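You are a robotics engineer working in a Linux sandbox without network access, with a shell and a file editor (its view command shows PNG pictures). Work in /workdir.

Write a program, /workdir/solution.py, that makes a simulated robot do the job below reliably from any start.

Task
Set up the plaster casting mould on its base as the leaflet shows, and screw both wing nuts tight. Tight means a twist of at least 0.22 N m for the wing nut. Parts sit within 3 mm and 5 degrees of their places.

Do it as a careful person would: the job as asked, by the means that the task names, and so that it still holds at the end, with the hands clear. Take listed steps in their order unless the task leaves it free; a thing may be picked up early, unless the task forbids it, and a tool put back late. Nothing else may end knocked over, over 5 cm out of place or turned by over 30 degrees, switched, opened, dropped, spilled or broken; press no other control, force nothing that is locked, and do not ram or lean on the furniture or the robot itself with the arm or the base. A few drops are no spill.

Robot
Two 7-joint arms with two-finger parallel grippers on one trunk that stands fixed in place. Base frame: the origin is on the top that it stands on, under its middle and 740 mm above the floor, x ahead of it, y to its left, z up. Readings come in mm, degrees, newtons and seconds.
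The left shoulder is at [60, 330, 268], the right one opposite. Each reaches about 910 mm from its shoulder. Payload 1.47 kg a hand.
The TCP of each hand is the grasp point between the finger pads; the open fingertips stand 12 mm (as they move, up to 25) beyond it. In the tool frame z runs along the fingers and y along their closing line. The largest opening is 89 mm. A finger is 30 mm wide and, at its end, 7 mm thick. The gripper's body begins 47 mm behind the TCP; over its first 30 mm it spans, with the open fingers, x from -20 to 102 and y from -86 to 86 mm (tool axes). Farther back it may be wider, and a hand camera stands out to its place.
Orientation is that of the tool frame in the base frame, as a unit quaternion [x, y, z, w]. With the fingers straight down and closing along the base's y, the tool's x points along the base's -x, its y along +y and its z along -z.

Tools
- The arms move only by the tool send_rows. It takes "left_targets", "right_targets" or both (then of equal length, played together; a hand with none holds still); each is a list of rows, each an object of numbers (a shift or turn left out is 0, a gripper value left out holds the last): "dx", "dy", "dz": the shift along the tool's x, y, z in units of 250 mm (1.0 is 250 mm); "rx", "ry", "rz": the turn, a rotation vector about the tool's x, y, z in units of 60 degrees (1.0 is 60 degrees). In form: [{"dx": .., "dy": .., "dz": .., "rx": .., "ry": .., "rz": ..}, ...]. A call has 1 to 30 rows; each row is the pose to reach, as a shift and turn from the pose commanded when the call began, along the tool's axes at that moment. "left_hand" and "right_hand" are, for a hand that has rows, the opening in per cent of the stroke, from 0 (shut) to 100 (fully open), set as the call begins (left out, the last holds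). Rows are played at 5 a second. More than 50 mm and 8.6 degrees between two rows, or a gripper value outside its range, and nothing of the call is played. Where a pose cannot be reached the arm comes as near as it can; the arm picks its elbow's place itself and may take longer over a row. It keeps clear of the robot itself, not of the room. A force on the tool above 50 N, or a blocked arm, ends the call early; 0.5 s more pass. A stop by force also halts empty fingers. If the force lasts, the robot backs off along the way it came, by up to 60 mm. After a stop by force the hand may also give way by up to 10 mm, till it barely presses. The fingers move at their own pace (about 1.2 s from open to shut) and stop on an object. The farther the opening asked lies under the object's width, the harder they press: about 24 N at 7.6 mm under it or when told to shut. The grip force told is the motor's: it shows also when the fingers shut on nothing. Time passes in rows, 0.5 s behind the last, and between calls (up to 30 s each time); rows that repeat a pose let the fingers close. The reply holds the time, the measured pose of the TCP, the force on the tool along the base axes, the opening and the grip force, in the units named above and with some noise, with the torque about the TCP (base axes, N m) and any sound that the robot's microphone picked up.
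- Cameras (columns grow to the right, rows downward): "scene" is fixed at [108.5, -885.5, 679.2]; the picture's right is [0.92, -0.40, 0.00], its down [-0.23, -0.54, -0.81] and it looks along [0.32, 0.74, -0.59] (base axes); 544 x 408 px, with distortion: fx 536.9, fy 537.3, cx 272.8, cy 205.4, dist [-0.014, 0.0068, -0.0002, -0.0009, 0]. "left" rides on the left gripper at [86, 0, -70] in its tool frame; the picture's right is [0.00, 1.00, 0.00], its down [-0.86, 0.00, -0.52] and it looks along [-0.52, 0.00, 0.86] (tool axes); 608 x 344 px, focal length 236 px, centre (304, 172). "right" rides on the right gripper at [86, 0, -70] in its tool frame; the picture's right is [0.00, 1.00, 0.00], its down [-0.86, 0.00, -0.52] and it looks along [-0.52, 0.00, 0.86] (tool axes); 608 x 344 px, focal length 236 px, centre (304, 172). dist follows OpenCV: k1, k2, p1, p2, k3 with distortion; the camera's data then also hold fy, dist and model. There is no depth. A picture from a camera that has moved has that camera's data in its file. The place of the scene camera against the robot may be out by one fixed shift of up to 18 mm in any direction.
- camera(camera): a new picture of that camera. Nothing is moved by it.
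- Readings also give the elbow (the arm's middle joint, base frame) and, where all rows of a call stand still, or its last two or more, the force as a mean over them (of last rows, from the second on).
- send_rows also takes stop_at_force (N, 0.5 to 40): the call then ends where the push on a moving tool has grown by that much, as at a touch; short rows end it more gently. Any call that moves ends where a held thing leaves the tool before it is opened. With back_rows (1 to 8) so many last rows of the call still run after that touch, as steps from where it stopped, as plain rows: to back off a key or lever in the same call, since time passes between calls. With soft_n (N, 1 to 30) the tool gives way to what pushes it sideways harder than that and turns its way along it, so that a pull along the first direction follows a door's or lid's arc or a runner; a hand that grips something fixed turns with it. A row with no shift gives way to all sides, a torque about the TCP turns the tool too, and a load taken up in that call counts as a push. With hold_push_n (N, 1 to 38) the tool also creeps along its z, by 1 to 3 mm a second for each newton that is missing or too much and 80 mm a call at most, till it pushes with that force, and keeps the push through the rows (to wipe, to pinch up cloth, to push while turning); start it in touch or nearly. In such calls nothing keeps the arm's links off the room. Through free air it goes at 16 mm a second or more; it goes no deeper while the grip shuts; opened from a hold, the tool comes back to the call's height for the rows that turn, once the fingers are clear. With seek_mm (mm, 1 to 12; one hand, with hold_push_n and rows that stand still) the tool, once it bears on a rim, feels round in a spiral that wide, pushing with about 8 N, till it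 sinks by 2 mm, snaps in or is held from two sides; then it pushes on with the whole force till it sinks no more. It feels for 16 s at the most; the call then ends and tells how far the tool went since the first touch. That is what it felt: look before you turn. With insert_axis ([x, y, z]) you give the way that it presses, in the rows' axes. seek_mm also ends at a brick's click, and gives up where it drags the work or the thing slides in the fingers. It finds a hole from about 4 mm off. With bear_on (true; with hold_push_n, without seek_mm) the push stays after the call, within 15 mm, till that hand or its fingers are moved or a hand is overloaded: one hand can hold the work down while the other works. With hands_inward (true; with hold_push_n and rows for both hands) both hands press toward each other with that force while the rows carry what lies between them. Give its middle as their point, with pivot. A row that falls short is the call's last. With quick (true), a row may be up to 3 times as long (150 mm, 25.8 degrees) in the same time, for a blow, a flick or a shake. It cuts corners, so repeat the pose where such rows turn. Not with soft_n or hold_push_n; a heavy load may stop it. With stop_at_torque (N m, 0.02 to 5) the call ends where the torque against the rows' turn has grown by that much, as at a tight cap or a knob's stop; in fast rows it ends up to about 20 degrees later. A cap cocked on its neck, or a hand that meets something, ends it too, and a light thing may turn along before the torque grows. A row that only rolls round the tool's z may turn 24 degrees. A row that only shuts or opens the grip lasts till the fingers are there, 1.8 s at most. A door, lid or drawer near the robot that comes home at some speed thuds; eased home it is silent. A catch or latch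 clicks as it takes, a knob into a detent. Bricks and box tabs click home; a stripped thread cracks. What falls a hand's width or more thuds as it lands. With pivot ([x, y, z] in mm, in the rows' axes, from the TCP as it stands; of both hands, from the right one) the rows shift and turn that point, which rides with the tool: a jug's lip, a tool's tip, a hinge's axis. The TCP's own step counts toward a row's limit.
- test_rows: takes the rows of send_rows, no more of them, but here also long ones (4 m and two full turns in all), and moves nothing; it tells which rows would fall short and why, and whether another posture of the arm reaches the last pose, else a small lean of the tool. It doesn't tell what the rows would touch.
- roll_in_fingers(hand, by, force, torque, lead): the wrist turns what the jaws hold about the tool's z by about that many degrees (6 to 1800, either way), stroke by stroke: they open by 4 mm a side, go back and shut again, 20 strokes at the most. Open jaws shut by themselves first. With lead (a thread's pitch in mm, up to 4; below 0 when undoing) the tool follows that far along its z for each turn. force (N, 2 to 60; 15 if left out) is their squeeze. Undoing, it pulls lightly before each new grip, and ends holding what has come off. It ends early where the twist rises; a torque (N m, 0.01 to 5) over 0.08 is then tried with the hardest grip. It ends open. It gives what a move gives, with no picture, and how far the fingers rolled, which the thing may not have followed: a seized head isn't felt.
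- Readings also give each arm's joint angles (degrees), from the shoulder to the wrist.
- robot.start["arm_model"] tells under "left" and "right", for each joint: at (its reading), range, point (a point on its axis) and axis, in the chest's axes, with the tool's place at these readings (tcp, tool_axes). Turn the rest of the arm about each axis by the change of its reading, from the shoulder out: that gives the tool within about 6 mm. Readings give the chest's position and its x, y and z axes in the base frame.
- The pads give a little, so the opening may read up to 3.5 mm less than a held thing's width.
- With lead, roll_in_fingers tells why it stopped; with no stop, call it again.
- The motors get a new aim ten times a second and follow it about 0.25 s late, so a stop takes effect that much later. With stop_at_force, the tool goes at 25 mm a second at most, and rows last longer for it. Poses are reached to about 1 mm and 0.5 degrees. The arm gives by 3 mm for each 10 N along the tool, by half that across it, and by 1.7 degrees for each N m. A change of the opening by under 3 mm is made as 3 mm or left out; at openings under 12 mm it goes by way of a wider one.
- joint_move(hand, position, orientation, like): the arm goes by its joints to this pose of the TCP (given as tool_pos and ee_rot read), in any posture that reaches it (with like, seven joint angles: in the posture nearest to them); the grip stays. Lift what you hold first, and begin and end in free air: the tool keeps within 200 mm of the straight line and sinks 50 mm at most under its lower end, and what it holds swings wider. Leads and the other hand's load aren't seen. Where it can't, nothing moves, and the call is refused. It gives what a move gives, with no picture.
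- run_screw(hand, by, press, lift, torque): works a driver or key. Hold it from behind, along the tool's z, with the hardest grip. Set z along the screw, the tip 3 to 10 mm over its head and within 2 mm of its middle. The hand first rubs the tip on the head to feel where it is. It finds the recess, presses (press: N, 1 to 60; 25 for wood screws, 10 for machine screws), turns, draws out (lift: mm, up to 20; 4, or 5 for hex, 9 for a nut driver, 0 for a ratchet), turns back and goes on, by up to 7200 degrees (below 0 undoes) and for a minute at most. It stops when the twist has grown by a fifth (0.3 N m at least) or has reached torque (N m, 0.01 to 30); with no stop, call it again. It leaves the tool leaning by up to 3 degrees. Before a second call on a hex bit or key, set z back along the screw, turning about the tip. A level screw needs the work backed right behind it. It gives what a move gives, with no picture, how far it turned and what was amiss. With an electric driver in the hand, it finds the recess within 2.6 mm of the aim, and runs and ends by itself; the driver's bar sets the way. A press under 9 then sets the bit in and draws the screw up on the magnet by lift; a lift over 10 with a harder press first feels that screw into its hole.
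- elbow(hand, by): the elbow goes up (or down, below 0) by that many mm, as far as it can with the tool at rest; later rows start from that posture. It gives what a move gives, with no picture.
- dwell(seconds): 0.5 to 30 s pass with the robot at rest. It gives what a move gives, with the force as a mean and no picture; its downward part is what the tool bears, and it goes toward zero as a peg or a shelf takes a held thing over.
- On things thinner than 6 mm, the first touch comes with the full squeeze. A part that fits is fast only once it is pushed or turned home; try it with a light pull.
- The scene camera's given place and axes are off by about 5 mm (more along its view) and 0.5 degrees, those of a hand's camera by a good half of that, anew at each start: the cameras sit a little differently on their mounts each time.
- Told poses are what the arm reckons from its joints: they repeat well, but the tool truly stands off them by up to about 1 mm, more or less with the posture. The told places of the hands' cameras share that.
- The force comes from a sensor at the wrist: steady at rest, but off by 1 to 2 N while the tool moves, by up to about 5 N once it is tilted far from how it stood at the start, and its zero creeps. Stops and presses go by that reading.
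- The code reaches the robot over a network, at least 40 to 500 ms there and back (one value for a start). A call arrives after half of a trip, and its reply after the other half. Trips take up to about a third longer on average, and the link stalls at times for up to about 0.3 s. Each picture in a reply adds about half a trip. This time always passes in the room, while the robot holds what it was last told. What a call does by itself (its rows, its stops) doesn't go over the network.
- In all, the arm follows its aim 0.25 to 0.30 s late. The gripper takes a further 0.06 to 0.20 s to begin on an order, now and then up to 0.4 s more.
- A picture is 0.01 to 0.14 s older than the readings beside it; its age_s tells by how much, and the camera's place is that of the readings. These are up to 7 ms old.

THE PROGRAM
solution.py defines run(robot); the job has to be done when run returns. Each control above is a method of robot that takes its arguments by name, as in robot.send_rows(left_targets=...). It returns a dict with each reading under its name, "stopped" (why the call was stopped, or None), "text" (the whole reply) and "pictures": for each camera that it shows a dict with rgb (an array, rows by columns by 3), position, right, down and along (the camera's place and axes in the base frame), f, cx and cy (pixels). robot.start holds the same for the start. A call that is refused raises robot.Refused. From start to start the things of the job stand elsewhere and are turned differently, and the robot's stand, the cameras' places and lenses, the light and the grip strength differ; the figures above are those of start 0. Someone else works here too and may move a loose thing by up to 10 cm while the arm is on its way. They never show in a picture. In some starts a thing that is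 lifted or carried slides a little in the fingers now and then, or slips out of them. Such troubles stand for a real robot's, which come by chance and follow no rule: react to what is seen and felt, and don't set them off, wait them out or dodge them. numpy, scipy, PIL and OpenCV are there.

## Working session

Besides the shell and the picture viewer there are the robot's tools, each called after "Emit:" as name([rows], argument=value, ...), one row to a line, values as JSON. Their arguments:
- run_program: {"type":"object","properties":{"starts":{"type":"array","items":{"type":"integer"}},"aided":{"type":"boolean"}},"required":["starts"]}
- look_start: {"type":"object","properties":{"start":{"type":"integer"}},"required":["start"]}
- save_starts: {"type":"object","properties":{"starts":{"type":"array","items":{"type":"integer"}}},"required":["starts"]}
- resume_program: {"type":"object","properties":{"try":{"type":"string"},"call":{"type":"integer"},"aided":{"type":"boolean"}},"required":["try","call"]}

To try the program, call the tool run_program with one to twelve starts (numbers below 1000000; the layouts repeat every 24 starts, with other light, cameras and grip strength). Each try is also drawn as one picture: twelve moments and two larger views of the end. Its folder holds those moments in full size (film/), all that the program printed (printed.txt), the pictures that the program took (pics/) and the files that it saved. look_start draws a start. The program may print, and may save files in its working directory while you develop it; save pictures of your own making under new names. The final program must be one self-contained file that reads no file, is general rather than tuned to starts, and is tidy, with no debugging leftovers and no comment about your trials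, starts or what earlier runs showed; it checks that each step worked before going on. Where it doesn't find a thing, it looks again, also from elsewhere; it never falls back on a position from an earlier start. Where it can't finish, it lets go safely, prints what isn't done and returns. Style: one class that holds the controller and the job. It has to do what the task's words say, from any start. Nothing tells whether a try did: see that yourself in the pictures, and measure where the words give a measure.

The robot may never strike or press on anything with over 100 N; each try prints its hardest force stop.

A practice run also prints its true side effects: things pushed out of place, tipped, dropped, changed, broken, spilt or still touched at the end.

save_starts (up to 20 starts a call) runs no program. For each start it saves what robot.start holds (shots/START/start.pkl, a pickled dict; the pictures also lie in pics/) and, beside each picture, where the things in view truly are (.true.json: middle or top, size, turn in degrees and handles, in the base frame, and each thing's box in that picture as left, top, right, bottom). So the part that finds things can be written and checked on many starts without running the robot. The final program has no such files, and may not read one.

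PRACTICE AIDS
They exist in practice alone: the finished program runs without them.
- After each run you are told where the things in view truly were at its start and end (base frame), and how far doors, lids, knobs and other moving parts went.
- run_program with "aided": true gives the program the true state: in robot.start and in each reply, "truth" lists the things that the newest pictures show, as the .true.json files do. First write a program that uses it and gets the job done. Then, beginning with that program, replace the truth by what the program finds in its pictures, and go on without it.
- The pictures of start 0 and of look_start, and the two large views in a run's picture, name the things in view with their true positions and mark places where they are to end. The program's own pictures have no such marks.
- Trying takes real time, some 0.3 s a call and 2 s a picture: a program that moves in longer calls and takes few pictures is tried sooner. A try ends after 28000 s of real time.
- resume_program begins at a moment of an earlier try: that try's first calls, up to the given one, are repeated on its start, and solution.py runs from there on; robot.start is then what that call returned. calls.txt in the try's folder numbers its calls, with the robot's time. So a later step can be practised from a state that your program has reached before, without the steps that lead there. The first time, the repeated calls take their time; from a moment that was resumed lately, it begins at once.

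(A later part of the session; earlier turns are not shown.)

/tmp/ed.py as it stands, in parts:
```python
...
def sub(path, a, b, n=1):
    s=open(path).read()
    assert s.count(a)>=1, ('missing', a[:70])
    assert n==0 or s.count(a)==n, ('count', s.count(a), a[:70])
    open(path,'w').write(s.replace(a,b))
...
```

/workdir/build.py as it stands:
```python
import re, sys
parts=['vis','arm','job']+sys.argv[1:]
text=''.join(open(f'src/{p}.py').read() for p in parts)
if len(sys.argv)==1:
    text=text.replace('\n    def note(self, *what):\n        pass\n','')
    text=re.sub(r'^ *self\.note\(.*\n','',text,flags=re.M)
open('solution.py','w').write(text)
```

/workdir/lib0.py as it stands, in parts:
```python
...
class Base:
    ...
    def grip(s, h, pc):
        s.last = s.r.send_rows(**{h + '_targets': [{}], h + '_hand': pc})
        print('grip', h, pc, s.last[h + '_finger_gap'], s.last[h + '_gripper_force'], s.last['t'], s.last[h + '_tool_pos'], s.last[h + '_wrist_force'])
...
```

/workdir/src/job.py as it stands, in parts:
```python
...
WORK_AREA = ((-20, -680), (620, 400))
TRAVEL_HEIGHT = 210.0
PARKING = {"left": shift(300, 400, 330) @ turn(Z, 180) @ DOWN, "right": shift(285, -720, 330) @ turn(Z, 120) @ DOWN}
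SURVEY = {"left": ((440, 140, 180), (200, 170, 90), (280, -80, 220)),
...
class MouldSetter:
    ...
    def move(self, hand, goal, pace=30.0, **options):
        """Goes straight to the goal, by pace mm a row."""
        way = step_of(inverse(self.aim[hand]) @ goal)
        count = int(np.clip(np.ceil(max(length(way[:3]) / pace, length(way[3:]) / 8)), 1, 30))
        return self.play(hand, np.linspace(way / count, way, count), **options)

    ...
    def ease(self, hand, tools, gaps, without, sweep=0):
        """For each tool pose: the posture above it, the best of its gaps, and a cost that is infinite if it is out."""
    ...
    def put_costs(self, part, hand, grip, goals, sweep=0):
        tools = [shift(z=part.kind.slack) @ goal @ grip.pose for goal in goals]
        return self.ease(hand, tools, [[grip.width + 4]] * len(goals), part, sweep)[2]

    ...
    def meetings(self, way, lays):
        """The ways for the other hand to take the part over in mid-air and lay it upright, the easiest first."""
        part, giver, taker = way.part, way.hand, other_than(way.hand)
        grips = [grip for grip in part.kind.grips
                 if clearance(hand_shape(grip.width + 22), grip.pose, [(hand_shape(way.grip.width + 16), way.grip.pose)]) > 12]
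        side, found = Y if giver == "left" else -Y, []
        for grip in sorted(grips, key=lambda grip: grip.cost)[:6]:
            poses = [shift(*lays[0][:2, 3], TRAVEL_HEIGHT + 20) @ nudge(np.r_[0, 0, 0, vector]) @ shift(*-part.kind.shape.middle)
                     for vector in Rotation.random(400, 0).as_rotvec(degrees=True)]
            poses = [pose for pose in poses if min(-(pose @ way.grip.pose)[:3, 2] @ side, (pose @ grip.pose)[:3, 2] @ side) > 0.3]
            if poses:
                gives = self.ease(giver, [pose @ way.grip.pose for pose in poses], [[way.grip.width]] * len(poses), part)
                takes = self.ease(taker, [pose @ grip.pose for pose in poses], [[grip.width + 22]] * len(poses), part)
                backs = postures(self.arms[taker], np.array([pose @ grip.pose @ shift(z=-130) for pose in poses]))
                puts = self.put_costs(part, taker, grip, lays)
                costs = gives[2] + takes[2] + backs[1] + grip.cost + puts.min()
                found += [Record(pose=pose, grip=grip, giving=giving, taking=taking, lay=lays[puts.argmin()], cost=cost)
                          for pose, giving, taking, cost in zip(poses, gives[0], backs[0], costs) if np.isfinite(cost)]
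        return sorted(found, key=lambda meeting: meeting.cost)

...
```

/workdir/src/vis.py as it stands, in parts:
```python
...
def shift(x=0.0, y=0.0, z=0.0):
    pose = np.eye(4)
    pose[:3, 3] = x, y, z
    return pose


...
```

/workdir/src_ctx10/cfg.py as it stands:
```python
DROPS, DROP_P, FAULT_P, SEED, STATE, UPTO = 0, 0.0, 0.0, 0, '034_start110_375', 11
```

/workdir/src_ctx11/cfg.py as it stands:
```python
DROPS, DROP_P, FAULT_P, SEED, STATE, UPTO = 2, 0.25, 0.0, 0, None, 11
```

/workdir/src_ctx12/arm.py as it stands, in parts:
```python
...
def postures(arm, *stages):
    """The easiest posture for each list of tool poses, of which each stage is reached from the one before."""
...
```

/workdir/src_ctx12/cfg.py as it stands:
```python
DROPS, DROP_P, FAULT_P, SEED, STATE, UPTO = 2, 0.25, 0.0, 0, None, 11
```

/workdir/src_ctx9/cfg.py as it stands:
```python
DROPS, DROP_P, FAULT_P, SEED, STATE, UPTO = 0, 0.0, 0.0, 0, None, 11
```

```bash
cd /workdir; sed -n 500,982p src/job.py
```

```text
                          for pose, giving, taking, cost in zip(poses, gives[0], backs[0], costs) if np.isfinite(cost)]
        return sorted(found, key=lambda meeting: meeting.cost)

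    # ------------------------------------------------------------ taking and putting

    def reach_for(self, way):
        """Shuts the fingers on the part that way, unless it turns out to be elsewhere; tells whether it did."""
        hand, part, grip = way.hand, way.part, way.grip

        def target(height=None):
            tool = unrolled(part.kind, part.pose) @ grip.pose
            back = Z - tool[2, 1] * tool[:3, 1]
            return tool if height is None else shift(*back * (height - tool[2, 3]) / back[2]) @ tool

        self.tried[way.name] += 0.3
        self.rise(hand)
        self.set_gap(hand, way.gap)
        views, planned = [], target()
        hover = max(carry(part.pose, part.kind.shape.corners)[:, 2].max() + 45, planned[2, 3] + 20)
        if not (self.travel(hand, self.overhead(hand, planned), way.angles) and self.reaches(hand, target(hover), planned)):
            self.tried[way.name] += 3
            return False
        for height in (TRAVEL_HEIGHT, hover):
            if views:
                self.approach(hand, target(height))
            views.append(self.picture(hand))
            self.follow(part, views)
            if apart(FINGER_ENDS, target(), planned) > 15:
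                return False
        self.tried[way.name] += 1
        self.approach(hand, target(self.aim[hand][2, 3]))
        if self.feel(hand, target(), 3.0, 5.0) < 2.0:
            self.set_gap(hand, 0)
            if grip_holds(grip, self.gap(hand)):
                return True
            self.set_gap(hand, way.gap)
        self.lose(part)
        raise RuntimeError(f"the grip on the {part.kind.name} failed")

    def take(self, way):
        if self.reach_for(way):
            source = unrolled(way.part.kind, way.part.pose)
            slid = (inverse(self.tool(way.hand)) @ source @ way.grip.pose)[:3, 3] * (1, 0, 1)
            self.load = Record(hand=way.hand, part=way.part, grip=way.grip, source=source,
                               held=shift(*slid) @ inverse(way.grip.pose))
            self.rise(way.hand)
        return self.load is not None

    def check_load(self):
        load = self.load
        if load and not grip_holds(load.grip, self.gap(load.hand)):
            self.reading = self.robot.dwell(seconds=1.5)
            if self.gap(load.hand) > 1.5:
                load.grip = Record(pose=load.grip.pose, width=self.gap(load.hand) + 1)
                raise RuntimeError(f"the {load.part.kind.name} has twisted in the fingers")
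            self.load = None
            self.lose(load.part, self.tool(load.hand) @ load.held)
            raise RuntimeError(f"the {load.part.kind.name} slipped out of the fingers")

    def look_at_load(self):
        """Takes a picture and finds in it how the load now sits between the fingers."""
        load = self.load
        view = self.picture(load.hand)
        load.part.pose = locate_held(view, load.part.kind, view.tool @ load.held, load.grip.width)
        self.note("held", load, view)
        view.slid = apart(FINGER_ENDS, view.tool, load.part.pose @ inverse(load.held)) > 6
        load.held = inverse(view.tool) @ load.part.pose
        view.blockers.append((load.part.kind.shape, load.part.pose))
        return view

    def carry_to(self, goals, sweep=0):
        """Brings the load over the goal that is easiest to reach; tells which that is."""
        load = self.load
        tools = [shift(z=load.part.kind.slack) @ goal @ inverse(load.held) for goal in goals]
        angles, _, costs = self.ease(load.hand, tools, [[load.grip.width + 4]] * len(goals), load.part, sweep)
        for best in np.argsort(costs)[:np.isfinite(costs).sum()]:
            tool = tools[best]
            if self.travel(load.hand, self.overhead(load.hand, tool), angles[best]) and self.reaches(load.hand, tool):
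                return best
        raise RuntimeError(f"the {load.part.kind.name} can't be brought to its place")

    def let_go(self, load):
        """Opens the fingers as far as there is room for them, up to a little more than is needed."""
        self.load = None
        roomy = clearance(hand_shape(load.grip.width + 14), self.tool(load.hand), self.obstacles(load.part)) > 1
        self.set_gap(load.hand, load.grip.width + (14 if roomy else 5))

    def lay(self, pose, tool):
        """Lowers the hand toward the tool pose till the load rests, in about that pose, and lets go of it."""
        load, self.load = self.load, None
        self.feel(load.hand, shift(z=-4) @ tool, 1.5, 3.0)
        self.let_go(load)
        load.part.pose = pose
        self.rise(load.hand)

    def set_down(self, goals):
        """Puts the load down in one of the goal poses; chooses anew if it slides in the fingers."""
        load = self.load
        for _ in range(4):
            goal = goals[self.carry_to(goals)]
            for height in (60, 25):
                if self.look_at_load().slid:
                    break
                self.approach(load.hand, shift(z=height) @ goal @ inverse(load.held))
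            else:
                return self.lay(goal, goal @ inverse(load.held))
        raise RuntimeError(f"the {load.part.kind.name} keeps sliding in the fingers")

    def put_back(self):
        """Takes the load back the way it came, however it now sits in the fingers."""
        hand, tool = self.load.hand, self.load.source @ self.load.grip.pose
        overhead = self.overhead(hand, tool)
        if not self.travel(hand, overhead, postures(self.arms[hand], tool[None], overhead[None])[0][0]):
            tool = raised(self.aim[hand], tool[2, 3])
        for height in (80, 25):
            self.feel(hand, shift(z=height) @ tool)
        self.lay(self.load.source, tool)

    def hand_over(self, meetings):
        """Passes the load to the other hand."""
        load, giver, taker = self.load, self.load.hand, other_than(self.load.hand)
        for meeting in meetings[:5]:
            grip = meeting.grip
            if not self.travel(giver, meeting.pose @ inverse(load.held), meeting.giving):
                continue
            self.set_gap(taker, grip.width + 22)
            if not self.swing(taker, meeting.pose @ grip.pose @ shift(z=-130), meeting.taking):
                continue
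            self.look_at_load()
            for back in (35, 0):
                self.approach(taker, load.part.pose @ grip.pose @ shift(z=-back))
            self.set_gap(taker, 0)
            if grip_holds(grip, self.gap(taker)):
                self.load = Record(hand=taker, part=load.part, grip=grip, source=meeting.lay, held=inverse(grip.pose))
                self.withdraw(giver, load.grip.width + 16)
                return
            self.withdraw(taker, grip.width + 22)
        raise RuntimeError(f"the {load.part.kind.name} can't be passed to the other hand")

    def withdraw(self, hand, gap):
        self.set_gap(hand, gap)
        self.move(hand, self.aim[hand] @ shift(z=-130))
        self.park(hand)

    def relay(self, part, goals=(), sweep=0):
        """Lays the part upright on a free spot, where a grip is to be had that brings it to its goals.

        A lying nut is let go leaning, so that it tips onto its hub; other parts are turned over between the hands."""
        kind, source, spots = part.kind, unrolled(part.kind, part.pose), self.free_spots(part)
        self.tried[id(part)] += 1
        later = [(other.kind.shape, other.pose) for other in self.parts
                 if other.seat is not None and other.kind.stage > kind.stage]
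        if clearance(kind.shape, shift(z=12) @ source, later) < -2:
            raise RuntimeError(f"the {kind.name} is out of its place, and other parts hold it down")
        if goals and spots:
            onward = self.ways(part, spots, goals, [grip for grip in kind.grips if grip.cost < 4], sweep, 6)
            spots = [spots[number] for number in sorted({way.source for way in onward})] or spots
        if not spots:
            raise RuntimeError(f"there is no room for the {kind.name}")
        grips = odd_grips(kind, source) + (kind.grips if source[2, 2] > 0.7 else [])
        rests = ((NUT_LEANING, 0), (NUT_LYING, 14)) if lying_nut(kind, source) else ((np.eye(4), 0),)
        plans = [(way.cost + detour, way, rest) for rest, detour in rests
                 for way in self.ways(part, [source], [spot @ rest for spot in spots], grips)[:1]]
        cost, way, rest = min(plans, key=lambda plan: plan[0], default=(np.inf, None, np.eye(4)))
        meetings = []
        if cost > 22 and kind is not WING_NUT:
            for giving in self.takes(part, [source], grips)[:12]:
                meetings = self.meetings(giving, spots)
                if meetings:
                    way = giving
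                    break
        if way is None:
            self.lose(part)
            raise RuntimeError(f"no grip on the {kind.name} is within reach")
        if self.take(way):
            if meetings:
                self.hand_over(meetings)
            self.set_down([spot @ rest for spot in spots])
            if rest is NUT_LEANING:
                part.pose = part.pose @ inverse(rest) @ shift(y=6)

    def fetch(self, kind, seat, sweep=0):
        """Takes up a loose part of that kind, with a grip that can bring it to the seat."""
        loose = [part for part in self.parts if part.kind is kind and part.seat is None]
        if all(part.pose is None for part in loose):
            self.search(loose[0])
        loose = [part for part in loose if part.pose is not None]
        for _ in range(16):
            goals = variants(kind, self.base.pose @ seat)
            ways = [way for part in loose if part.pose[2, 2] > 0.7
                    for way in self.ways(part, [part.pose], goals, kind.grips, sweep)]
            if not ways:
                self.relay(min(loose, key=lambda part: self.tried[id(part)]), goals, sweep)
            elif self.take(min(ways, key=lambda way: way.cost)):
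                return
        raise RuntimeError(f"no grip brings the {kind.name} to its place")

    def press_home(self, above, wide):
        """Lowers the load to above(0), keeping wide at first; tells how far above its seat it ends."""
        hand, kind = self.load.hand, self.load.part.kind

        def short():
            return self.tool(hand)[2, 3] - above(0)[2, 3]

        def push():
            self.feel(hand, shift(z=-short() - 4) @ self.aim[hand], 2.0, 12.0)
            self.note("firm", self.load, short())

        if not wide or self.feel(hand, above(8, wide), 2.0, 5.0) < 2:
            if wide:
                self.move(hand, above(8))
            self.feel(hand, above(-1.5), 2.0, 5.0)
        self.note("peck", self.load, short())
        down = (-self.aim[hand][2, :3]).tolist()
        if kind.bored:
            for seeking in ({}, {"seek_mm": 4.0}):
                if short() > kind.entry - 5:
                    self.play(hand, [np.zeros(6)] * 4, hold_push_n=5.0, insert_axis=down, **seeking)
                    self.note("seek", self.load, short())
            if kind.slack < short() < kind.entry - 5:
                push()
        elif kind.shape is not MOULD and short() < kind.entry - 8:
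            push()
            if short() > 1:
                wiggle = np.c_[WIGGLE @ self.base.pose[:3, :3].T @ self.aim[hand][:3, :3], 0 * WIGGLE]
                self.play(hand, wiggle, hold_push_n=4.0, insert_axis=down)
                self.note("wiggle", self.load, short())
                push()
        return short()

    def insert(self, seat, sweep=0):
        """Lowers the load into its seat on the base, feeling around where it doesn't go in at once; tells its seat."""
        load, kind = self.load, self.load.part.kind
        outward, slack = unit(seat[:3, 3] * (1, 1, 0)), kind.slack

        def above(height, out=0.0, peck=(0, 0)):
            return self.base.pose @ shift(*np.r_[peck, height] + out * outward) @ seat @ inverse(load.held)

        def watch():
            views[1:] = [self.look_at_load()]
            before = self.base.pose
            self.follow(self.base, views)
            return apart(BASE, self.base.pose, before) < 12 and not views[-1].slid

        for _ in range(4):
            seat, views = variants(kind, seat)[self.carry_to(variants(kind, self.base.pose @ seat), sweep)], []
            if not watch():
                continue
            self.approach(load.hand, above(kind.hover))
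            for peck in kind.pecks:
                if not watch():
                    break
                self.approach(load.hand, above(kind.entry + 3, kind.wide, peck))
                short = self.press_home(partial(above, peck=peck), kind.wide * outward.any())
                if short <= slack:
                    if kind.shape is MOULD:
                        self.move(load.hand, shift(*1.5 * self.base.pose[:3, :3] @ outward) @ self.aim[load.hand])
                    return seat
                if kind is LONG and short < 8:
                    slack = min(slack + 1.5, 7)  # it may have slid in the fingers unseen, and be home already
                self.move(load.hand, shift(z=kind.hover - short) @ self.aim[load.hand])
                views.clear()
                if kind.shape is MOULD and 2.5 < short - kind.entry < 9:
                    # It met the pegs too early, so it hangs lower in the fingers than it seemed to.
                    load.held = shift(*(kind.entry - short) * self.aim[load.hand][2, :3]) @ load.held
                    break
            else:
                break
        raise RuntimeError(f"the {kind.name} doesn't go into its place")

    def stand_back(self, hand):
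        """Draws the hand up from the base and sees where that now is; gives the views."""
        self.move(hand, shift(z=55) @ self.aim[hand])
        views = [self.picture(hand)]
        self.follow(self.base, views)
        return views

    def confirm(self, hand, part, seat):
        """Makes sure that the part just let go is in its seat."""
        part.pose = self.base.pose @ seat
        kind, views = part.kind, self.stand_back(hand)
        wanted, free = self.base.pose @ seat, 0.1 if kind.bored else 1.0
        ranges = span(6, 1) * free, span(3, 1) * free, np.arange(0, 9, 2), [0], [0], [0]
        pose, sharp = locate(views, kind, wanted, level_frame(kind, wanted), ranges, (3 * free, 3 * free, 2, 0.5, 1, 1),
                             self.obstacles(part))
        self.note("confirm", part, inverse(wanted) @ pose, sharp)
        off = carry(pose, kind.shape.corners) - carry(wanted, kind.shape.corners)
        if sharp < 0.2 or length(off * (0.5, 0.5, 1)).max() > (4.5 if kind in (LONG, END) else 3.5):
            self.lose(part, wanted)
            raise RuntimeError(f"the {kind.name} doesn't seem to sit in its place")
        part.seat, part.pose = seat, wanted

    def place(self, kind, seat):
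        self.fetch(kind, seat)
        load = self.load
        seat = self.insert(seat)
        self.let_go(load)
        self.confirm(load.hand, load.part, seat)

    # ------------------------------------------------------------ the wing nuts

    def twist(self, hand):
        """The torque that the hand feels about the upright, as a mean of several readings."""
        readings = []
        for seconds in (1.0, 0.5, 0.5, 0.5):
            self.reading = self.robot.dwell(seconds=seconds)
            readings.append(self.reading[hand + "_wrist_torque"][2])
        self.note("twist", hand, np.array(readings))
        return np.mean(readings)

    def roll(self, hand, degrees, pace=22.5, sink=0.0, **options):
        count = int(np.ceil(abs(degrees) / pace))
        return self.play(hand, np.linspace(0, [0, 0, sink, 0, 0, degrees], count + 1)[1:], **options)

    def roll_back(self, hand, goal):
        """Opens the fingers past the wings and goes half a turn back, to the goal."""
        self.set_gap(hand, PAST_WINGS)
        way = step_of(inverse(self.aim[hand]) @ goal)
        way[3:] = 0, 0, wrap(heading(self.aim[hand]) - heading(goal) + 180) - 180
        self.play(hand, np.linspace(0, way, 10)[1:])
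        if length((self.aim[hand] - self.tool(hand))[:3, 3]) > 1:
            self.aim[hand] = self.tool(hand)
        self.move(hand, goal)

    def run_down(self, hand, start):
        """Turns the nut on in strokes of half a turn, and by small steps once it resists.

        Gives its last twist if it got tight after enough turns to have come down onto its clamp, and else None."""
        strokes, wary, twists, idle = 0, 0, [0.0, 0.0], self.reading[hand + "_wrist_torque"][2]
        for _ in range(90):
            turned = wrap(heading(start) - heading(self.tool(hand)) - 90) + 90
            if turned > 175:
                strokes, turned = strokes + 1, turned - 180
                self.tried["half turns"] += 1
                self.roll_back(hand, shift(z=max(4 - strokes * PITCH / 2, 0)) @ start @ turn(Z, turned))
                idle = self.reading[hand + "_wrist_torque"][2]
                self.set_gap(hand, 0)
            if not 12 < self.gap(hand) < 24 or strokes > 30:
                break
            if wary:
                twists.append(self.twist(hand) - idle)
                if twists[-1] > TIGHT_ONCE or np.mean(twists[-3:]) > TIGHT_THRICE:
                    return twists[-1] if self.tried["half turns"] * PITCH / 2 > 0.7 * (THREAD_TOP - CLAMP_TOP) else None
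                wary -= twists[-1] < 0.1
                self.roll(hand, np.clip((TIGHT_ONCE - twists[-1]) * 40, 3, 8), 4)
            elif strokes in (0, 1, 16, 17):
                wary = 7 * (not self.roll(hand, 180 - turned, 12, hold_push_n=4.0, stop_at_torque=0.12))
            else:
                wary = 7 * (not self.roll(hand, 180 - turned, sink=PITCH / 2, stop_at_torque=0.12))
            self.note("stroke", hand)
        return None

    def regrip(self, nut):
        """Grips a nut that is on its stud already, with room to turn it; tells with which hand."""
        for way in self.takes(nut, [nut.pose], WING_NUT.grips):
            angles, _, costs = self.ease(way.hand, [nut.pose @ way.grip.pose], [[way.gap]], nut, SWEEP)
            way.angles = angles[0]
            if np.isfinite(costs[0]) and self.reach_for(way):
                return way.hand
        raise RuntimeError("the wing nut on the stud is out of reach")

    def screw(self, kind, seat):
        nut = self.loose_at(kind, seat)
        if nut:
            hand = self.regrip(nut)
        else:
            self.fetch(kind, seat, SWEEP)
            hand, nut = self.load.hand, self.load.part
            self.insert(seat, SWEEP)
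            nut.pose, self.load = self.tool(hand) @ self.load.held, None
            self.update(self.base, shift(*(nut.pose - self.base.pose @ seat)[:2, 3]) @ self.base.pose)
        stud = shift(*nut.pose[:2, 3], CLAMP_TOP)
        start = stud @ shift(z=1) @ turn(Z, heading(self.aim[hand]) + 180) @ kind.grips[0].pose
        if length(self.aim[hand][:2, 2]) > 0.04:
            self.set_gap(hand, 26)
            self.move(hand, shift(z=4.5) @ start)
            self.set_gap(hand, 0)
        twist = self.run_down(hand, start)
        self.set_gap(hand, PAST_WINGS)
        if twist is None:
            self.lose(nut, stud)
            raise RuntimeError("the wing nut doesn't get tight")
        print(f"A wing nut is tight, at {twist:.2f} N m.")
        nut.seat = raised(seat, CLAMP_TOP) @ turn(Z, heading(self.tool(hand)) + WING_LAG - heading(self.base.pose))
        self.stand_back(hand)

    # ------------------------------------------------------------ the job

    def leaflet_steps(self):
        """What goes where on the base, in the leaflet's order."""
        near = -np.sign(self.base.pose[0, 1])
        ends = [turn(Z, yaw) for yaw in (0, 180)]
        return [(self.place, BLUE, shift(0, -PEG_Y * near, BASE_TOP)), (self.place, PINK, shift(0, PEG_Y * near, BASE_TOP)),
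                *[(self.place, LONG, shift(0, y, GROOVE_FLOOR)) for y in (0, GROOVE_Y, -GROOVE_Y)],
                *[(self.place, END, end @ shift(-NOTCH_X, 0, BASE_TOP) @ turn(Z, 90)) for end in ends],
                *[(self.place, BLOCK, end @ shift(-STUD_X, 0, BASE_TOP)) for end in ends],
                *[(self.screw, WING_NUT, end @ shift(-STUD_X, 0, THREAD_TOP)) for end in ends]]

    def undone(self):
        return [(action, kind, seat) for action, kind, seat in self.steps if not any(
            part.kind is kind and part.seat is not None and length((part.seat - seat)[:2, 3]) < 5 for part in self.parts)]

    def loose_at(self, kind, seat):
        """The part of that kind, if any, that has got to the seat without being counted as set there."""
        wanted = self.base.pose @ seat
        for part in self.parts:
            if part.kind is kind and part.seat is None and part.pose is not None:
                if kind is WING_NUT and part.pose[2, 2] > 0.9 and length((part.pose - wanted)[:3, 3] * (1, 1, 0.3)) < 4:
                    return part
                if apart(kind.shape, nearest_variant(kind, part.pose, wanted), wanted) < 3:
                    return part
        return None

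    def tidy_up(self):
        """Empties the hands, finds what is lost, and counts as set what turns out to be in its seat."""
        for hand in HANDS:
            self.rise(hand)
        if self.load:
            self.put_back()
            if self.base.pose is not None:
                self.inspect(self.look_around(self.base.pose[:3, 3]))
        for part in [self.base, *self.parts]:
            if part.lost is not None:
                views = self.search(part)
                if self.near_base(part.pose[:3, 3]) and not self.inspect(views):
                    raise RuntimeError("a part has been knocked out of its place")
        for _, kind, seat in self.undone():
            part = self.loose_at(kind, seat)
            if part and kind is not WING_NUT:
                part.seat = nearest_variant(kind, seat, inverse(self.base.pose) @ part.pose)
        self.clear_base()

    def clear_base(self):
        """Takes off the base what has no place where it lies and, until a nut is on, what belongs to later steps."""
        undone = self.undone()
        started = [self.loose_at(kind, seat) for _, kind, seat in undone]
        if undone and not any(started) and sum(kind is WING_NUT for _, kind, _ in undone) == WING_NUT.count:
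            for part in self.parts:
                if part.kind.stage > undone[0][1].stage:
                    part.seat = None
        loose = [part for part in self.parts if part.seat is None and part.pose is not None and id(part) not in map(id, started)]
        for part in sorted(loose, key=lambda part: -carry(part.pose, part.kind.shape.middle)[2]):
            while clearance(WORK_SPACE, self.base.pose, [(part.kind.shape, part.pose)]) < 0 and self.tried[id(part)] < 8:
                self.relay(part)

    def work_on(self):
        """Does the steps that are left, in their order, and looks the whole over."""
        if not self.steps:
            self.take_stock()
            self.steps = self.leaflet_steps()
        self.tidy_up()
        for action, kind, seat in self.undone():
            action(kind, seat)
            self.tried.clear()
        if not self.inspect(self.look_around(self.base.pose[:3, 3])):
            raise RuntimeError("a part is out of its place")

    def leave(self):
        """Puts back what a hand still holds, and takes both hands clear."""
        for _ in range(3):
            with suppress(RuntimeError):
                if self.load:
                    self.put_back()
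        for hand in HANDS:
            self.park(hand)

    def do_job(self):
        for _ in range(MOST_SETBACKS):
            try:
                self.work_on()
                break
            except (RuntimeError, ValueError, self.robot.Refused) as setback:
                print("Setback:", setback)
        self.leave()
        missing = [kind.name for _, kind, _ in self.undone()] if self.steps else ["all parts"]
        print("Not set or not tight: " + ", ".join(missing) if missing else "The mould is set up and both wing nuts are tight.")

    def note(self, *what):
        pass


def run(robot):
    MouldSetter(robot).do_job()
```

```bash
cd /workdir; sed -n 205,275p src/job.py; grep -n "LEAFLET\|FOREARM\|def find_leaflets" src/vis.py; sed -n '/def find_leaflets/,/^def /p' src/vis.py; sed -n '/^def clearance/,/^def /p' src/vis.py; sed -n '/^def hand_shape/,/^def /p' src/vis.py
```

```text
    def reaches(self, hand, *goals, anyhow=False):
        """Whether the arm can go straight from goal to goal or, with anyhow, reach the last in some posture."""
        text = self.robot.test_rows(**rows_for(hand, [step_of(inverse(self.aim[hand]) @ goal) for goal in goals]))["text"]
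        return "fall short" not in text or anyhow and "another posture" in text

    def swing(self, hand, goal, angles, halve=True):
        """Goes by the joints to the goal, through the free air above all things; in two halves if need be."""
        self.rise(hand)
        try:
            self.reading = self.robot.joint_move(
                hand=hand, position=goal[:3, 3].tolist(), like=angles.tolist(),
                orientation=Rotation.from_matrix(goal[:3, :3]).as_quat().tolist())
        except self.robot.Refused:
            middle = (angles + self.reading[hand + "_joint angles"]) / 2
            halfway = raised(chain(self.arms[hand], middle[None])[2][0], TRAVEL_HEIGHT + 50)
            return (halve and self.reaches(hand, goal, anyhow=True) and self.swing(hand, halfway, middle, False)
                    and self.swing(hand, goal, angles, False))
        self.parked.discard(hand)
        self.aim[hand] = self.tool(hand) if self.reading["stopped"] else goal
        self.check_load()
        return not self.reading["stopped"]

    def park(self, hand):
        if hand not in self.parked and self.swing(hand, PARKING[hand], postures(self.arms[hand], PARKING[hand][None])[0][0]):
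            self.parked.add(hand)

    def travel(self, hand, goal, angles):
        self.park(other_than(hand))
        arrived = self.swing(hand, goal, angles)
        self.tried[hand] += 0.3 * (not arrived)
        return arrived

    # ------------------------------------------------------------ looking

    def picture(self, hand):
        picture = self.robot.camera(camera=hand)["pictures"][hand]
        if hand not in self.bench:
            self.bench[hand] = bench_colour([picture, self.robot.start["pictures"][hand]])
        view = make_view(picture, self.bench[hand], self.camera[hand], self.misfit[hand], self.gap(hand))
        view.hand = hand
        return view

    def look_at(self, hand, point, yaw, distance, lean=20.0, changes=(0, 20, -20, 40, -40, 70, -70, 110, -110, 180)):
        """A picture of the point, taken with the hand turned as nearly to the yaw as the arm allows."""
        sight = carry(self.camera[hand] @ turn(X, 8), distance * Z)
        tools = np.array([shift(*point) @ turn(Z, yaw + change) @ DOWN @ turn(Y, lean) @ shift(*-sight) for change in changes])
        angles, strain = postures(self.arms[hand], tools)
        for best in np.argsort(strain + np.abs(changes) / 10):
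            room = min(clearance(hand_shape(FULL_GAP), tools[best], self.fixtures, 60) - 50,
                       clearance(hand_shape(FULL_GAP), tools[best], self.body[hand]))
            if np.isfinite(strain[best]) and room > 0 and self.travel(hand, tools[best], angles[best]):
                self.set_gap(hand, FULL_GAP)
                return [self.picture(hand)]
        return []

    def look_around(self, point, turned=0):
        """Pictures of the point from above and from as many sides as can be reached; a base nearby is located anew."""
        hand, point = HANDS[int(point[1] < 0)], (*point[:2], 20)
        views = self.look_at(hand, point, 180 + turned, 300)
        for yaw in range(turned + 60, turned + 420, 72):
            views += self.look_at(hand, point, yaw, 300, -10, (0, 15, -15, 30, -30))
        if views and self.near_base(point):
            found, score = self.find(self.base, views, around(self.base.pose, 150))
            if score > FOOT.sure:
                self.update(self.base, nearest_variant(FOOT, found, self.base.pose))
        return views

    def near_base(self, point):
        return self.base.pose is not None and length(point[:2] - self.base.pose[:2, 3]) < 200

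    def survey(self, turned=0):
185:FOREARM = make_shape([post(0, 85, (-75, 200), 8)], 15.0)
187:LEAFLET = make_shape([plate([(-5, 0), (190, 0), (145, 265)], 430)], 10.0)
504:def find_leaflets(views):
def find_leaflets(views):
    """The leaflets lean back from a straight foot, white against the bench, at the far side of the work."""
    def plan(corner, size):
        return plan_map(views, "white", 0, corner, size) - plan_map(views, "bench", 0, corner, size)
    x, y = template_cells(214).transpose(2, 0, 1)
    strip = (abs(x) < 13) & (abs(y) < 210)
    return best_fits(plan, strip * (np.sign(x) + 0.5) / strip.sum() / 2, range(-20, 21, 2), ((380, -560), (680, 640)), 2, 400)


def judge(views, kind, poses, blockers=(), pixels=1.5):
def clearance(shape, pose, others, most=25.0, by="points"):
    """The least room between the shape and the others, up to most; by "core" it tells how deeply they overlap."""
    for other, place in others:
        relative = inverse(pose) @ place
        if length(carry(relative, other.middle) - shape.middle) < shape.radius + other.radius + most:
            for solid, points in ((shape, carry(relative, getattr(other, by))),
                                  (other, carry(inverse(relative), getattr(shape, by)))):
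                near = ((points > solid.corners.min(0) - most) & (points < solid.corners.max(0) + most)).all(1)
                if near.any():
                    most = min(most, -depth_in(solid, points[near]).max())
                if most < -2:
                    return most
    return most


def visible_edges(shape, eye, up, margin):
def hand_shape(gap):
    body = [box((-38, 38), (-56, 56), (-130, -45)), box((-62, 102), (-24, 24), (-130, -66)),
            post(0, 58, (-280, -130), 10)]
    return make_shape(finger_solids(gap) + body, 5.0)


# ---------------------------------------------------------------- pictures

MAP_CELL, GAMMA = 2.0, 2.2


def chroma(rgb):
```

```bash
cd /workdir; cp final_045.py solution.py; cat src/dev.py; cat src/main.py; ls runs | tail -5; ls runs/052*
```

```text
# ================= development hooks
import pickle as _pk, time as _time, sys as _sys
np.set_printoptions(precision=2, suppress=True, linewidth=200)
class Tap:
    """records every call and reply"""
    def __init__(s, robot):
        s.r = robot; s.start = robot.start; s.Refused = robot.Refused; s.f = open('log.pkl', 'wb'); s.n = 0; s.truth = robot.start.get('truth')
        s.dump(('start', {}, robot.start))
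    def dump(s, rec):
        name, kw, rep = rec
        if isinstance(rep, dict) and rep.get('pictures'):
            rep = dict(rep, pictures={c: dict(p, rgb=cv2.imencode('.png', p['rgb'])[1]) for c, p in rep['pictures'].items()})
        _pk.dump((name, kw, rep), s.f); s.f.flush()
    def __getattr__(s, name):
        def call(**kw):
            try: rep = getattr(s.r, name)(**kw)
            except s.Refused as e:
                print('   REFUSED', name, e); s.dump((name, kw, str(e))); raise
            s.n += 1
            s.dump((name, kw, rep))
            if name == 'camera': s.truth = rep.get('truth')
            odd = [l for l in rep['text'].split('\n') if not l.startswith(('left_', 'right_', 'chest', 't:', 'left joints', 'right joints'))
                   and 'stops so far' not in l and 'changed by as much' not in l and 'grew by the amount' not in l] if name not in ('camera','test_rows') else []
            if odd: print('   #%d t=%s' % (s.n, rep.get('t')), name, [o[:230] for o in odd])
            return rep
        return call
def _ps(T): return np.r_[T[:3,3],heading(T)].round(1)
def _tilt(T): return np.degrees(np.arccos(np.clip(T[2,2],-1,1)))
class Dev(MouldSetter):
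    drops=0; fuse=None; faults=()
    def note(s, what, *a):
        n='#%d'%s.robot.n
        if what=='find':
            part,poses,scores=a
            o=np.argsort(scores)[::-1][:3]
            s.lastfind='%s %s'%(part.kind.name,np.array(scores)[o])
            who=_sys._getframe(2).f_code.co_name
            if who!='follow' or not len(o) or max(scores)<part.kind.sure:
                print(n,'find' if who=='spot' else 'FIND',part.kind.name,'; '.join('%s tilt%.0f %.2f'%(_ps(poses[i]),_tilt(poses[i]),scores[i]) for i in o[:1]),np.array(scores)[o[1:]])
        elif what=='held':
            load,view=a
            print(n,'held',step_of(inverse(view.tool)@load.part.pose@inverse(load.held)).round(1))
        elif what=='follow': print(n,'   follow',_ps(a[0].pose),'%.2f'%a[1],s.lastfind)
        elif what in('peck','firm','wiggle','seek'): print(n,what,'short %.1f'%a[1],s.reading[a[0].hand+'_wrist_force'])
        elif what=='confirm': print(n,'CONFIRM',a[0].kind.name,step_of(a[1]).round(1),'q%.2f'%a[2],'t',s.reading['t'])
        elif what=='twist': print(n,'twist',a[1])
        elif what=='inspect': print(n,'INSPECT',np.array(a[1]))
        else: print(n,what,_ps(s.tool(a[0])),s.reading[a[0]+'_wrist_force'],s.reading[a[0]+'_wrist_torque'],s.gap(a[0]))
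    def take(s,way):
        print('TAKE',way.part.kind.name,way.hand,'grip',step_of(way.grip.pose@DOWN).round(),'gap',way.gap,'cost %.1f'%way.cost,'#%d'%s.robot.n)
        s.fuse=None
        got=MouldSetter.take(s,way)
        if got and s.drops<DROPS and s.rng.random()<DROP_P: s.fuse=s.rng.integers(0,5)
        return got
    def check_load(s):
        if s.load and s.fuse is not None:
            s.fuse-=1
            if s.fuse<0:
                s.fuse=None; s.drops+=1; h=s.load.hand
                print('#%d'%s.robot.n,'INJECTED DROP',s.load.part.kind.name,_ps(s.tool(h)))
                for gap in (s.load.grip.width+6,0): s.reading=s.robot.send_rows(**{h+'_targets':[dict(dx=0)],h+'_hand':float(100*gap/FULL_GAP)})
        MouldSetter.check_load(s)
    def save(s):
        names={id(v):k for k,v in globals().items() if k.isupper() and isinstance(v,Record)}
        L=s.load and {**vars(s.load),'part':[i for i,p in enumerate(s.parts) if p is s.load.part][0]}
        _pk.dump((s.robot.n,dict(parts=[(p.pose,p.seat,p.lost) for p in [s.base,*s.parts]],misfit=s.misfit,bench=s.bench,camera=s.camera,aim=s.aim,
            parked=s.parked,load=L,fixtures=[(names[id(a)],b) for a,b in s.fixtures])),open('states.pk','ab'))
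    def tidy_up(s):
        s.save(); MouldSetter.tidy_up(s)
    def fetch(s,*a):
        s.save(); MouldSetter.fetch(s,*a)
    def inspect(s,v):
        s.save(); return MouldSetter.inspect(s,v)
    def fault(s,name,p):
        hit=name not in s.faults and s.rng.random()<p*FAULT_P
        if hit: s.faults+=(name,); print('#%d'%s.robot.n,'INJECTED',name)
        return hit
    def roll_back(s,hand,goal):
        MouldSetter.roll_back(s,hand,goal)
        if s.fault('loose',0.08): s.lose([p for p in s.parts if p.kind is WING_NUT and p.seat is None and p.pose is not None and p.pose[2,3]>60][0]); raise RuntimeError('injected loose')
    def press_home(s,*a):
        if s.fault('insert',0.15): raise RuntimeError('injected insert')
        return MouldSetter.press_home(s,*a)
    def confirm(s,hand,part,seat):
        if s.fault('confirm',0.15): s.lose(part,s.base.pose@seat); raise RuntimeError('injected confirm')
        return MouldSetter.confirm(s,hand,part,seat)
    def leaflet_steps(s): return MouldSetter.leaflet_steps(s)[:UPTO]
    def take_stock(s):
        MouldSetter.take_stock(s)
        if FLIP:
            s.steps=s.leaflet_steps(); real=as_it_faces; globals()['as_it_faces']=lambda v,k,p,b:p
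            try:
                for part in s.parts[:2]:
                    print('INJECTED FLIP',part.kind.name); part.pose=part.pose@shift(z=19)@turn(X,180)
                    for _ in range(4):
                        if part.pose[2,2]<0: s.relay(part)
            finally: globals()['as_it_faces']=real
    def lose(s,part,pose=None):
        MouldSetter.lose(s,part,pose); print('#%d'%s.robot.n,'LOSE',part.kind.name,None if part.lost is None else _ps(part.lost))
    def hand_over(s,m):
        print('#%d'%s.robot.n,'HANDOVER',len(m),'cost %.1f'%m[0].cost); return MouldSetter.hand_over(s,m)
def run(robot):
    t0=_time.time()
    if STATE:
        d=_pk.load(open('/workdir/data/state_%s.pk'%STATE,'rb'))
        robot.start={**d['start'],**robot.start,'pictures':d['start']['pictures']}
    job = Dev(Tap(robot)); job.rng=np.random.default_rng(int(robot.start['pictures']['scene']['rgb'].sum())%100000+SEED)
    if STATE:
        d=_pk.load(open('/workdir/data/state_%s.pk'%STATE,'rb'))
        for p,(p.pose,p.seat,p.lost) in zip([job.base,*job.parts],d['parts']): pass
        job.misfit,job.bench,job.camera,job.aim,job.parked=(d[k] for k in('misfit','bench','camera','aim','parked'))
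        job.aim=job.aim or {h:job.tool(h) for h in HANDS}
        job.fixtures=[(globals()[a],b) for a,b in d['fixtures']]; job.overview=[Record(maps={},**v) for v in d['overview']]
        job.load=d['load'] and Record(**{**d['load'],'part':job.parts[d['load']['part']]}); job.steps=job.leaflet_steps()[:UPTO]
    out=_sys.stdout; _sys.stdout=open('log.txt','w',buffering=1)
    try: job.do_job()
    except Exception:
        import traceback; traceback.print_exc(file=_sys.stdout); print('CRASH',file=out)
    _sys.stdout=out
    L=open('log.txt').read()
    print('END t',job.reading['t'],'real',round(_time.time()-t0),'cpu',round(_time.process_time()),'setbacks',L.count('Setback'),'drops',job.drops,L.strip().split('\n')[-1][:80])
051_start7301
052_start181
052_start184
052_start187
052_start190
runs/052_start181:
calls.txt
film
film.png
log.pkl
log.txt
pics
printed.txt
solution.py
states.pk

runs/052_start184:
calls.txt
film
film.png
log.pkl
log.txt
pics
printed.txt
solution.py
states.pk

runs/052_start187:
calls.txt
film
film.png
log.pkl
log.txt
pics
printed.txt
solution.py
states.pk

runs/052_start190:
calls.txt
film
film.png
log.pkl
log.txt
pics
printed.txt
solution.py
states.pk
```

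```bash
cd /workdir; grep -n -i "leant\|HANDOVER\|fell short\|TAKE" runs/052_start184/log.txt | cut -c1-260; cat runs/052_start184/printed.txt | cut -c1-600 | tail -20; sed -n 150,200p src/vis.py
```

```text
14:TAKE pink mould left grip [  45.    0.   -7.    0. -180.    0.] gap 69 cost 2.2 #32
17:#43 HANDOVER 180 cost 8.7
19:   #52 t=155.7 send_rows ['the left forearm leant on something, up to 5 N']
23:TAKE blue mould right grip [-45.   0.  -7.  -0. 180.   0.] gap 69 cost 2.2 #62
26:#72 HANDOVER 132 cost 8.9
30:TAKE blue mould left grip [-0.  0. 25.  0. -0.  0.] gap 69 cost 5.2 #92
32:TAKE blue mould left grip [ -45.    0.   -7. -180.   -0.    0.] gap 69 cost 2.4 #96
35:#105 HANDOVER 173 cost 8.7
44:TAKE blue mould right grip [  0.  -0.  25.   0.  -0. 180.] gap 69 cost 5.2 #134
54:TAKE pink mould right grip [  0.  -0.  31.   0.  -0. 180.] gap 69 cost 12.2 #155
56:TAKE pink mould right grip [ 45.   0.  -7.   0. 180.   0.] gap 69 cost 2.6 #160
59:#169 HANDOVER 140 cost 8.7
63:TAKE pink mould left grip [-0.  0. 31.  0. -0.  0.] gap 69 cost 11.6 #188
END t 617.3 real 437 cpu 112 setbacks 0 drops 0 The mould is set up and both wing nuts are tight.
    reach, normal = np.minimum(reach.reshape(4, -1), 9.0), normal.reshape(4, -1, 3)
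    hit, step = reach < 9, abs(np.diff(reach, axis=0)) * length(points - eye) > 3
    outline = (hit[1] != hit[2]) & (hit[0] == hit[1]) & (hit[2] == hit[3])
    alike = (normal[:-1] * normal[1:]).sum(2)
    crease = hit.all(0) & ((alike[1] < 0.8) | step[1]) & (alike[0] > 0.9) & (alike[2] > 0.9)
    level = np.where(hit[1:3], normal[1:3] @ up, -2)
    across = unit(spread) * np.where(level[0] >= level[1], 1, -1)[:, None]
    return [values[outline | crease] for values in (points, across, outline, level.max(0) > 0.8, length(spread))]


# ---------------------------------------------------------------- the parts; each has its origin under its middle

BASE_TOP, GROOVE_FLOOR, STUD_TOP = 18.0, 13.0, 88.0
STUD_X, GROOVE_Y, NOTCH_X, PEG_X, PEG_Y = 113.0, 58.2, 70.5, 40.0, 29.0
CLAMP_TOP, HUB_HEIGHT, RACK_FLOOR = 72.0, 10.0, 6.0
WING = [(7.5, 1.0), (18.0, 12.5), (18.0, 18.0), (14.3, 20.0), (6.5, 10.0)]

BASE = make_shape([box((-135, 135), (-85, 85), (0, 16.5)), bevelled(-85, 85, 13, BASE_TOP, 1.5, 193)[:, [1, 0, 2]],
                   bevelled(-135, -96, 13, BASE_TOP, 1.5, 170), bevelled(96, 135, 13, BASE_TOP, 1.5, 170)], 4.0)
SEAMS = np.array([(x, y, BASE_TOP - 0.7) for x in (-95.3, 95.3) for y in range(-80, 81, 4)
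                  if abs(abs(y) - 29) < 21 or abs(y) > 66])
STUDS = make_shape([post(side * STUD_X, 4.0, (BASE_TOP, STUD_TOP), 6) for side in (-1, 1)])
PEGS = make_shape([post(x, 4.0, (BASE_TOP, BASE_TOP + 7), 6) + y * Y for x in (-PEG_X, PEG_X) for y in (-PEG_Y, PEG_Y)])
MOULD, SQUEEZED_MOULD = (make_shape([box((-65, 65), (-half, half), (0, 19))], 2.0) for half in (24, 23.25))
LONG_BOARD = make_shape([box((-95, 95), (-4.5, 4.5), (0, 27))] + [
    bevelled(a, b, 26, 49, 2, 9) for a, b in ((-95, -75.7), (-65.3, 65.3), (75.7, 95))], 1.5)
END_BOARD = make_shape([box((-80, 80), (-4.5, 4.5), (22, 44))] + [
    bevelled(a, b, 23, 0, 2, 9) for a, b in ((-80, -63.4), (-53, -5.2), (5.2, 53), (63.4, 80))], 1.5)
CLAMP = make_shape([box((-14, 14), (-12, 12), (0, 45)), box((-14, 46), (-12, 12), (44, 54))], 1.5)
NUT = make_shape([post(0, 8.0, (0, HUB_HEIGHT))] + [
    plate([(side * r, h) for r, h in WING], 3.5) for side in (-1, 1)], 1.0)
RACK = make_shape([box((-64, 64), (5.5 * side, 20 * side), (0, 16)) for side in (-1, 1)], 8.0)
POLE = make_shape([post(20, 52, (0, 105), 12), post(0, 22, (0, 700), 8)], 15.0)
OWN_COLUMN = make_shape([post(0, 63, (0, 12)), post(0, 52, (0, 600), 12)], 15.0)
OTHER_ARM = make_shape([post(0, 125, (0, 600), 12)], 15.0)
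FOREARM = make_shape([post(0, 85, (-75, 200), 8)], 15.0)
WORK_SPACE = make_shape([box((-135, 135), (-85, 85), (10, 120))], 15.0)
LEAFLET = make_shape([plate([(-5, 0), (190, 0), (145, 265)], 430)], 10.0)

# Colour ranges against the bench's green: log(red / green), log(blue / green), blue plus half of red, brightness.
ANY = (-9.0, 9.0)
VARNISH = ((0.16, 0.68), ANY, (0.14, 0.36), (0.35, 1.5))
COLOURS = {
    "bench": [((-0.12, 0.09), (-0.20, 0.11), ANY, (0.15, 1.9))],
    "wood": [((0.12, 0.38), (-0.50, 0.09), ANY, (0.30, 3.0))],
    "pink": [((0.27, 0.75), (0.07, 0.45), (0.32, 9.0), (0.45, 3.0))],
    "blue": [((-0.90, -0.10), (0.22, 0.90), ANY, (0.25, 3.0))],
    "varnish": [VARNISH],
    "brown": [VARNISH, ((0.33, 0.95), (-0.60, 0.10), ANY, (0.10, 0.90))],
    "yellow": [((0.12, 0.60), (-4.0, -0.50), ANY, (0.40, 3.0)), ((0.12, 0.40), (-0.60, -0.25), ANY, (1.2, 3.0))],
    "steel": [((-0.05, 0.22), (0.09, 0.42), ANY, (0.25, 3.0))],
```

```bash
cd /workdir; cat > /tmp/e1.py <<'EOF'
exec(open('/tmp/ed.py').read())
sub(J, '''                gives = self.ease(giver, [pose @ way.grip.pose for pose in poses], [[way.grip.width]] * len(poses), part)
                takes = self.ease(taker, [pose @ grip.pose for pose in poses], [[grip.width + 22]] * len(poses), part)
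                backs = postures(self.arms[taker], np.array([pose @ grip.pose @ shift(z=-130) for pose in poses]))
                puts = self.put_costs(part, taker, grip, lays)
                costs = gives[2] + takes[2] + backs[1] + grip.cost + puts.min()
                found += [Record(pose=pose, grip=grip, giving=giving, taking=taking, lay=lays[puts.argmin()], cost=cost)
                          for pose, giving, taking, cost in zip(poses, gives[0], backs[0], costs) if np.isfinite(cost)]
''', '''                angles, _, costs = zip(*(
                    self.ease(hand, np.array(poses) @ hold.pose @ back, [[hold.width + 22]] * len(poses), part)
                    for hand, hold in ((giver, way.grip), (taker, grip)) for back in (np.eye(4), BACKED_OFF)))
                puts = self.put_costs(part, taker, grip, lays)
                costs = sum(costs) + grip.cost + puts.min()
                found += [Record(pose=pose, grip=grip, giving=giving, taking=taking, lay=lays[puts.argmin()], cost=cost)
                          for pose, giving, taking, cost in zip(poses, angles[0], angles[-1], costs) if np.isfinite(cost)]
''')
sub(J, "meeting.pose @ grip.pose @ shift(z=-130), meeting.taking", "meeting.pose @ grip.pose @ BACKED_OFF, meeting.taking")
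sub(J, "self.move(hand, self.aim[hand] @ shift(z=-130))", "self.move(hand, self.aim[hand] @ BACKED_OFF)")
sub(J, "TRAVEL_HEIGHT = 210.0\n", "TRAVEL_HEIGHT, BACKED_OFF = 210.0, shift(z=-130)\n")
EOF
cat /tmp/ed.py; python /tmp/e1.py; echo "DROPS, DROP_P, FAULT_P, SEED, STATE, UPTO, FLIP = 0, 0.0, 0.0, 0, None, 2, 1" > src/cfg.py; python build.py dev cfg main; python -c "import solution"
```

```text
import re
def sub(path, a, b, n=1):
    s=open(path).read()
    assert s.count(a)>=1, ('missing', a[:70])
    assert n==0 or s.count(a)==n, ('count', s.count(a), a[:70])
    open(path,'w').write(s.replace(a,b))
V,J='/workdir/src/vis.py','/workdir/src/job.py'
```

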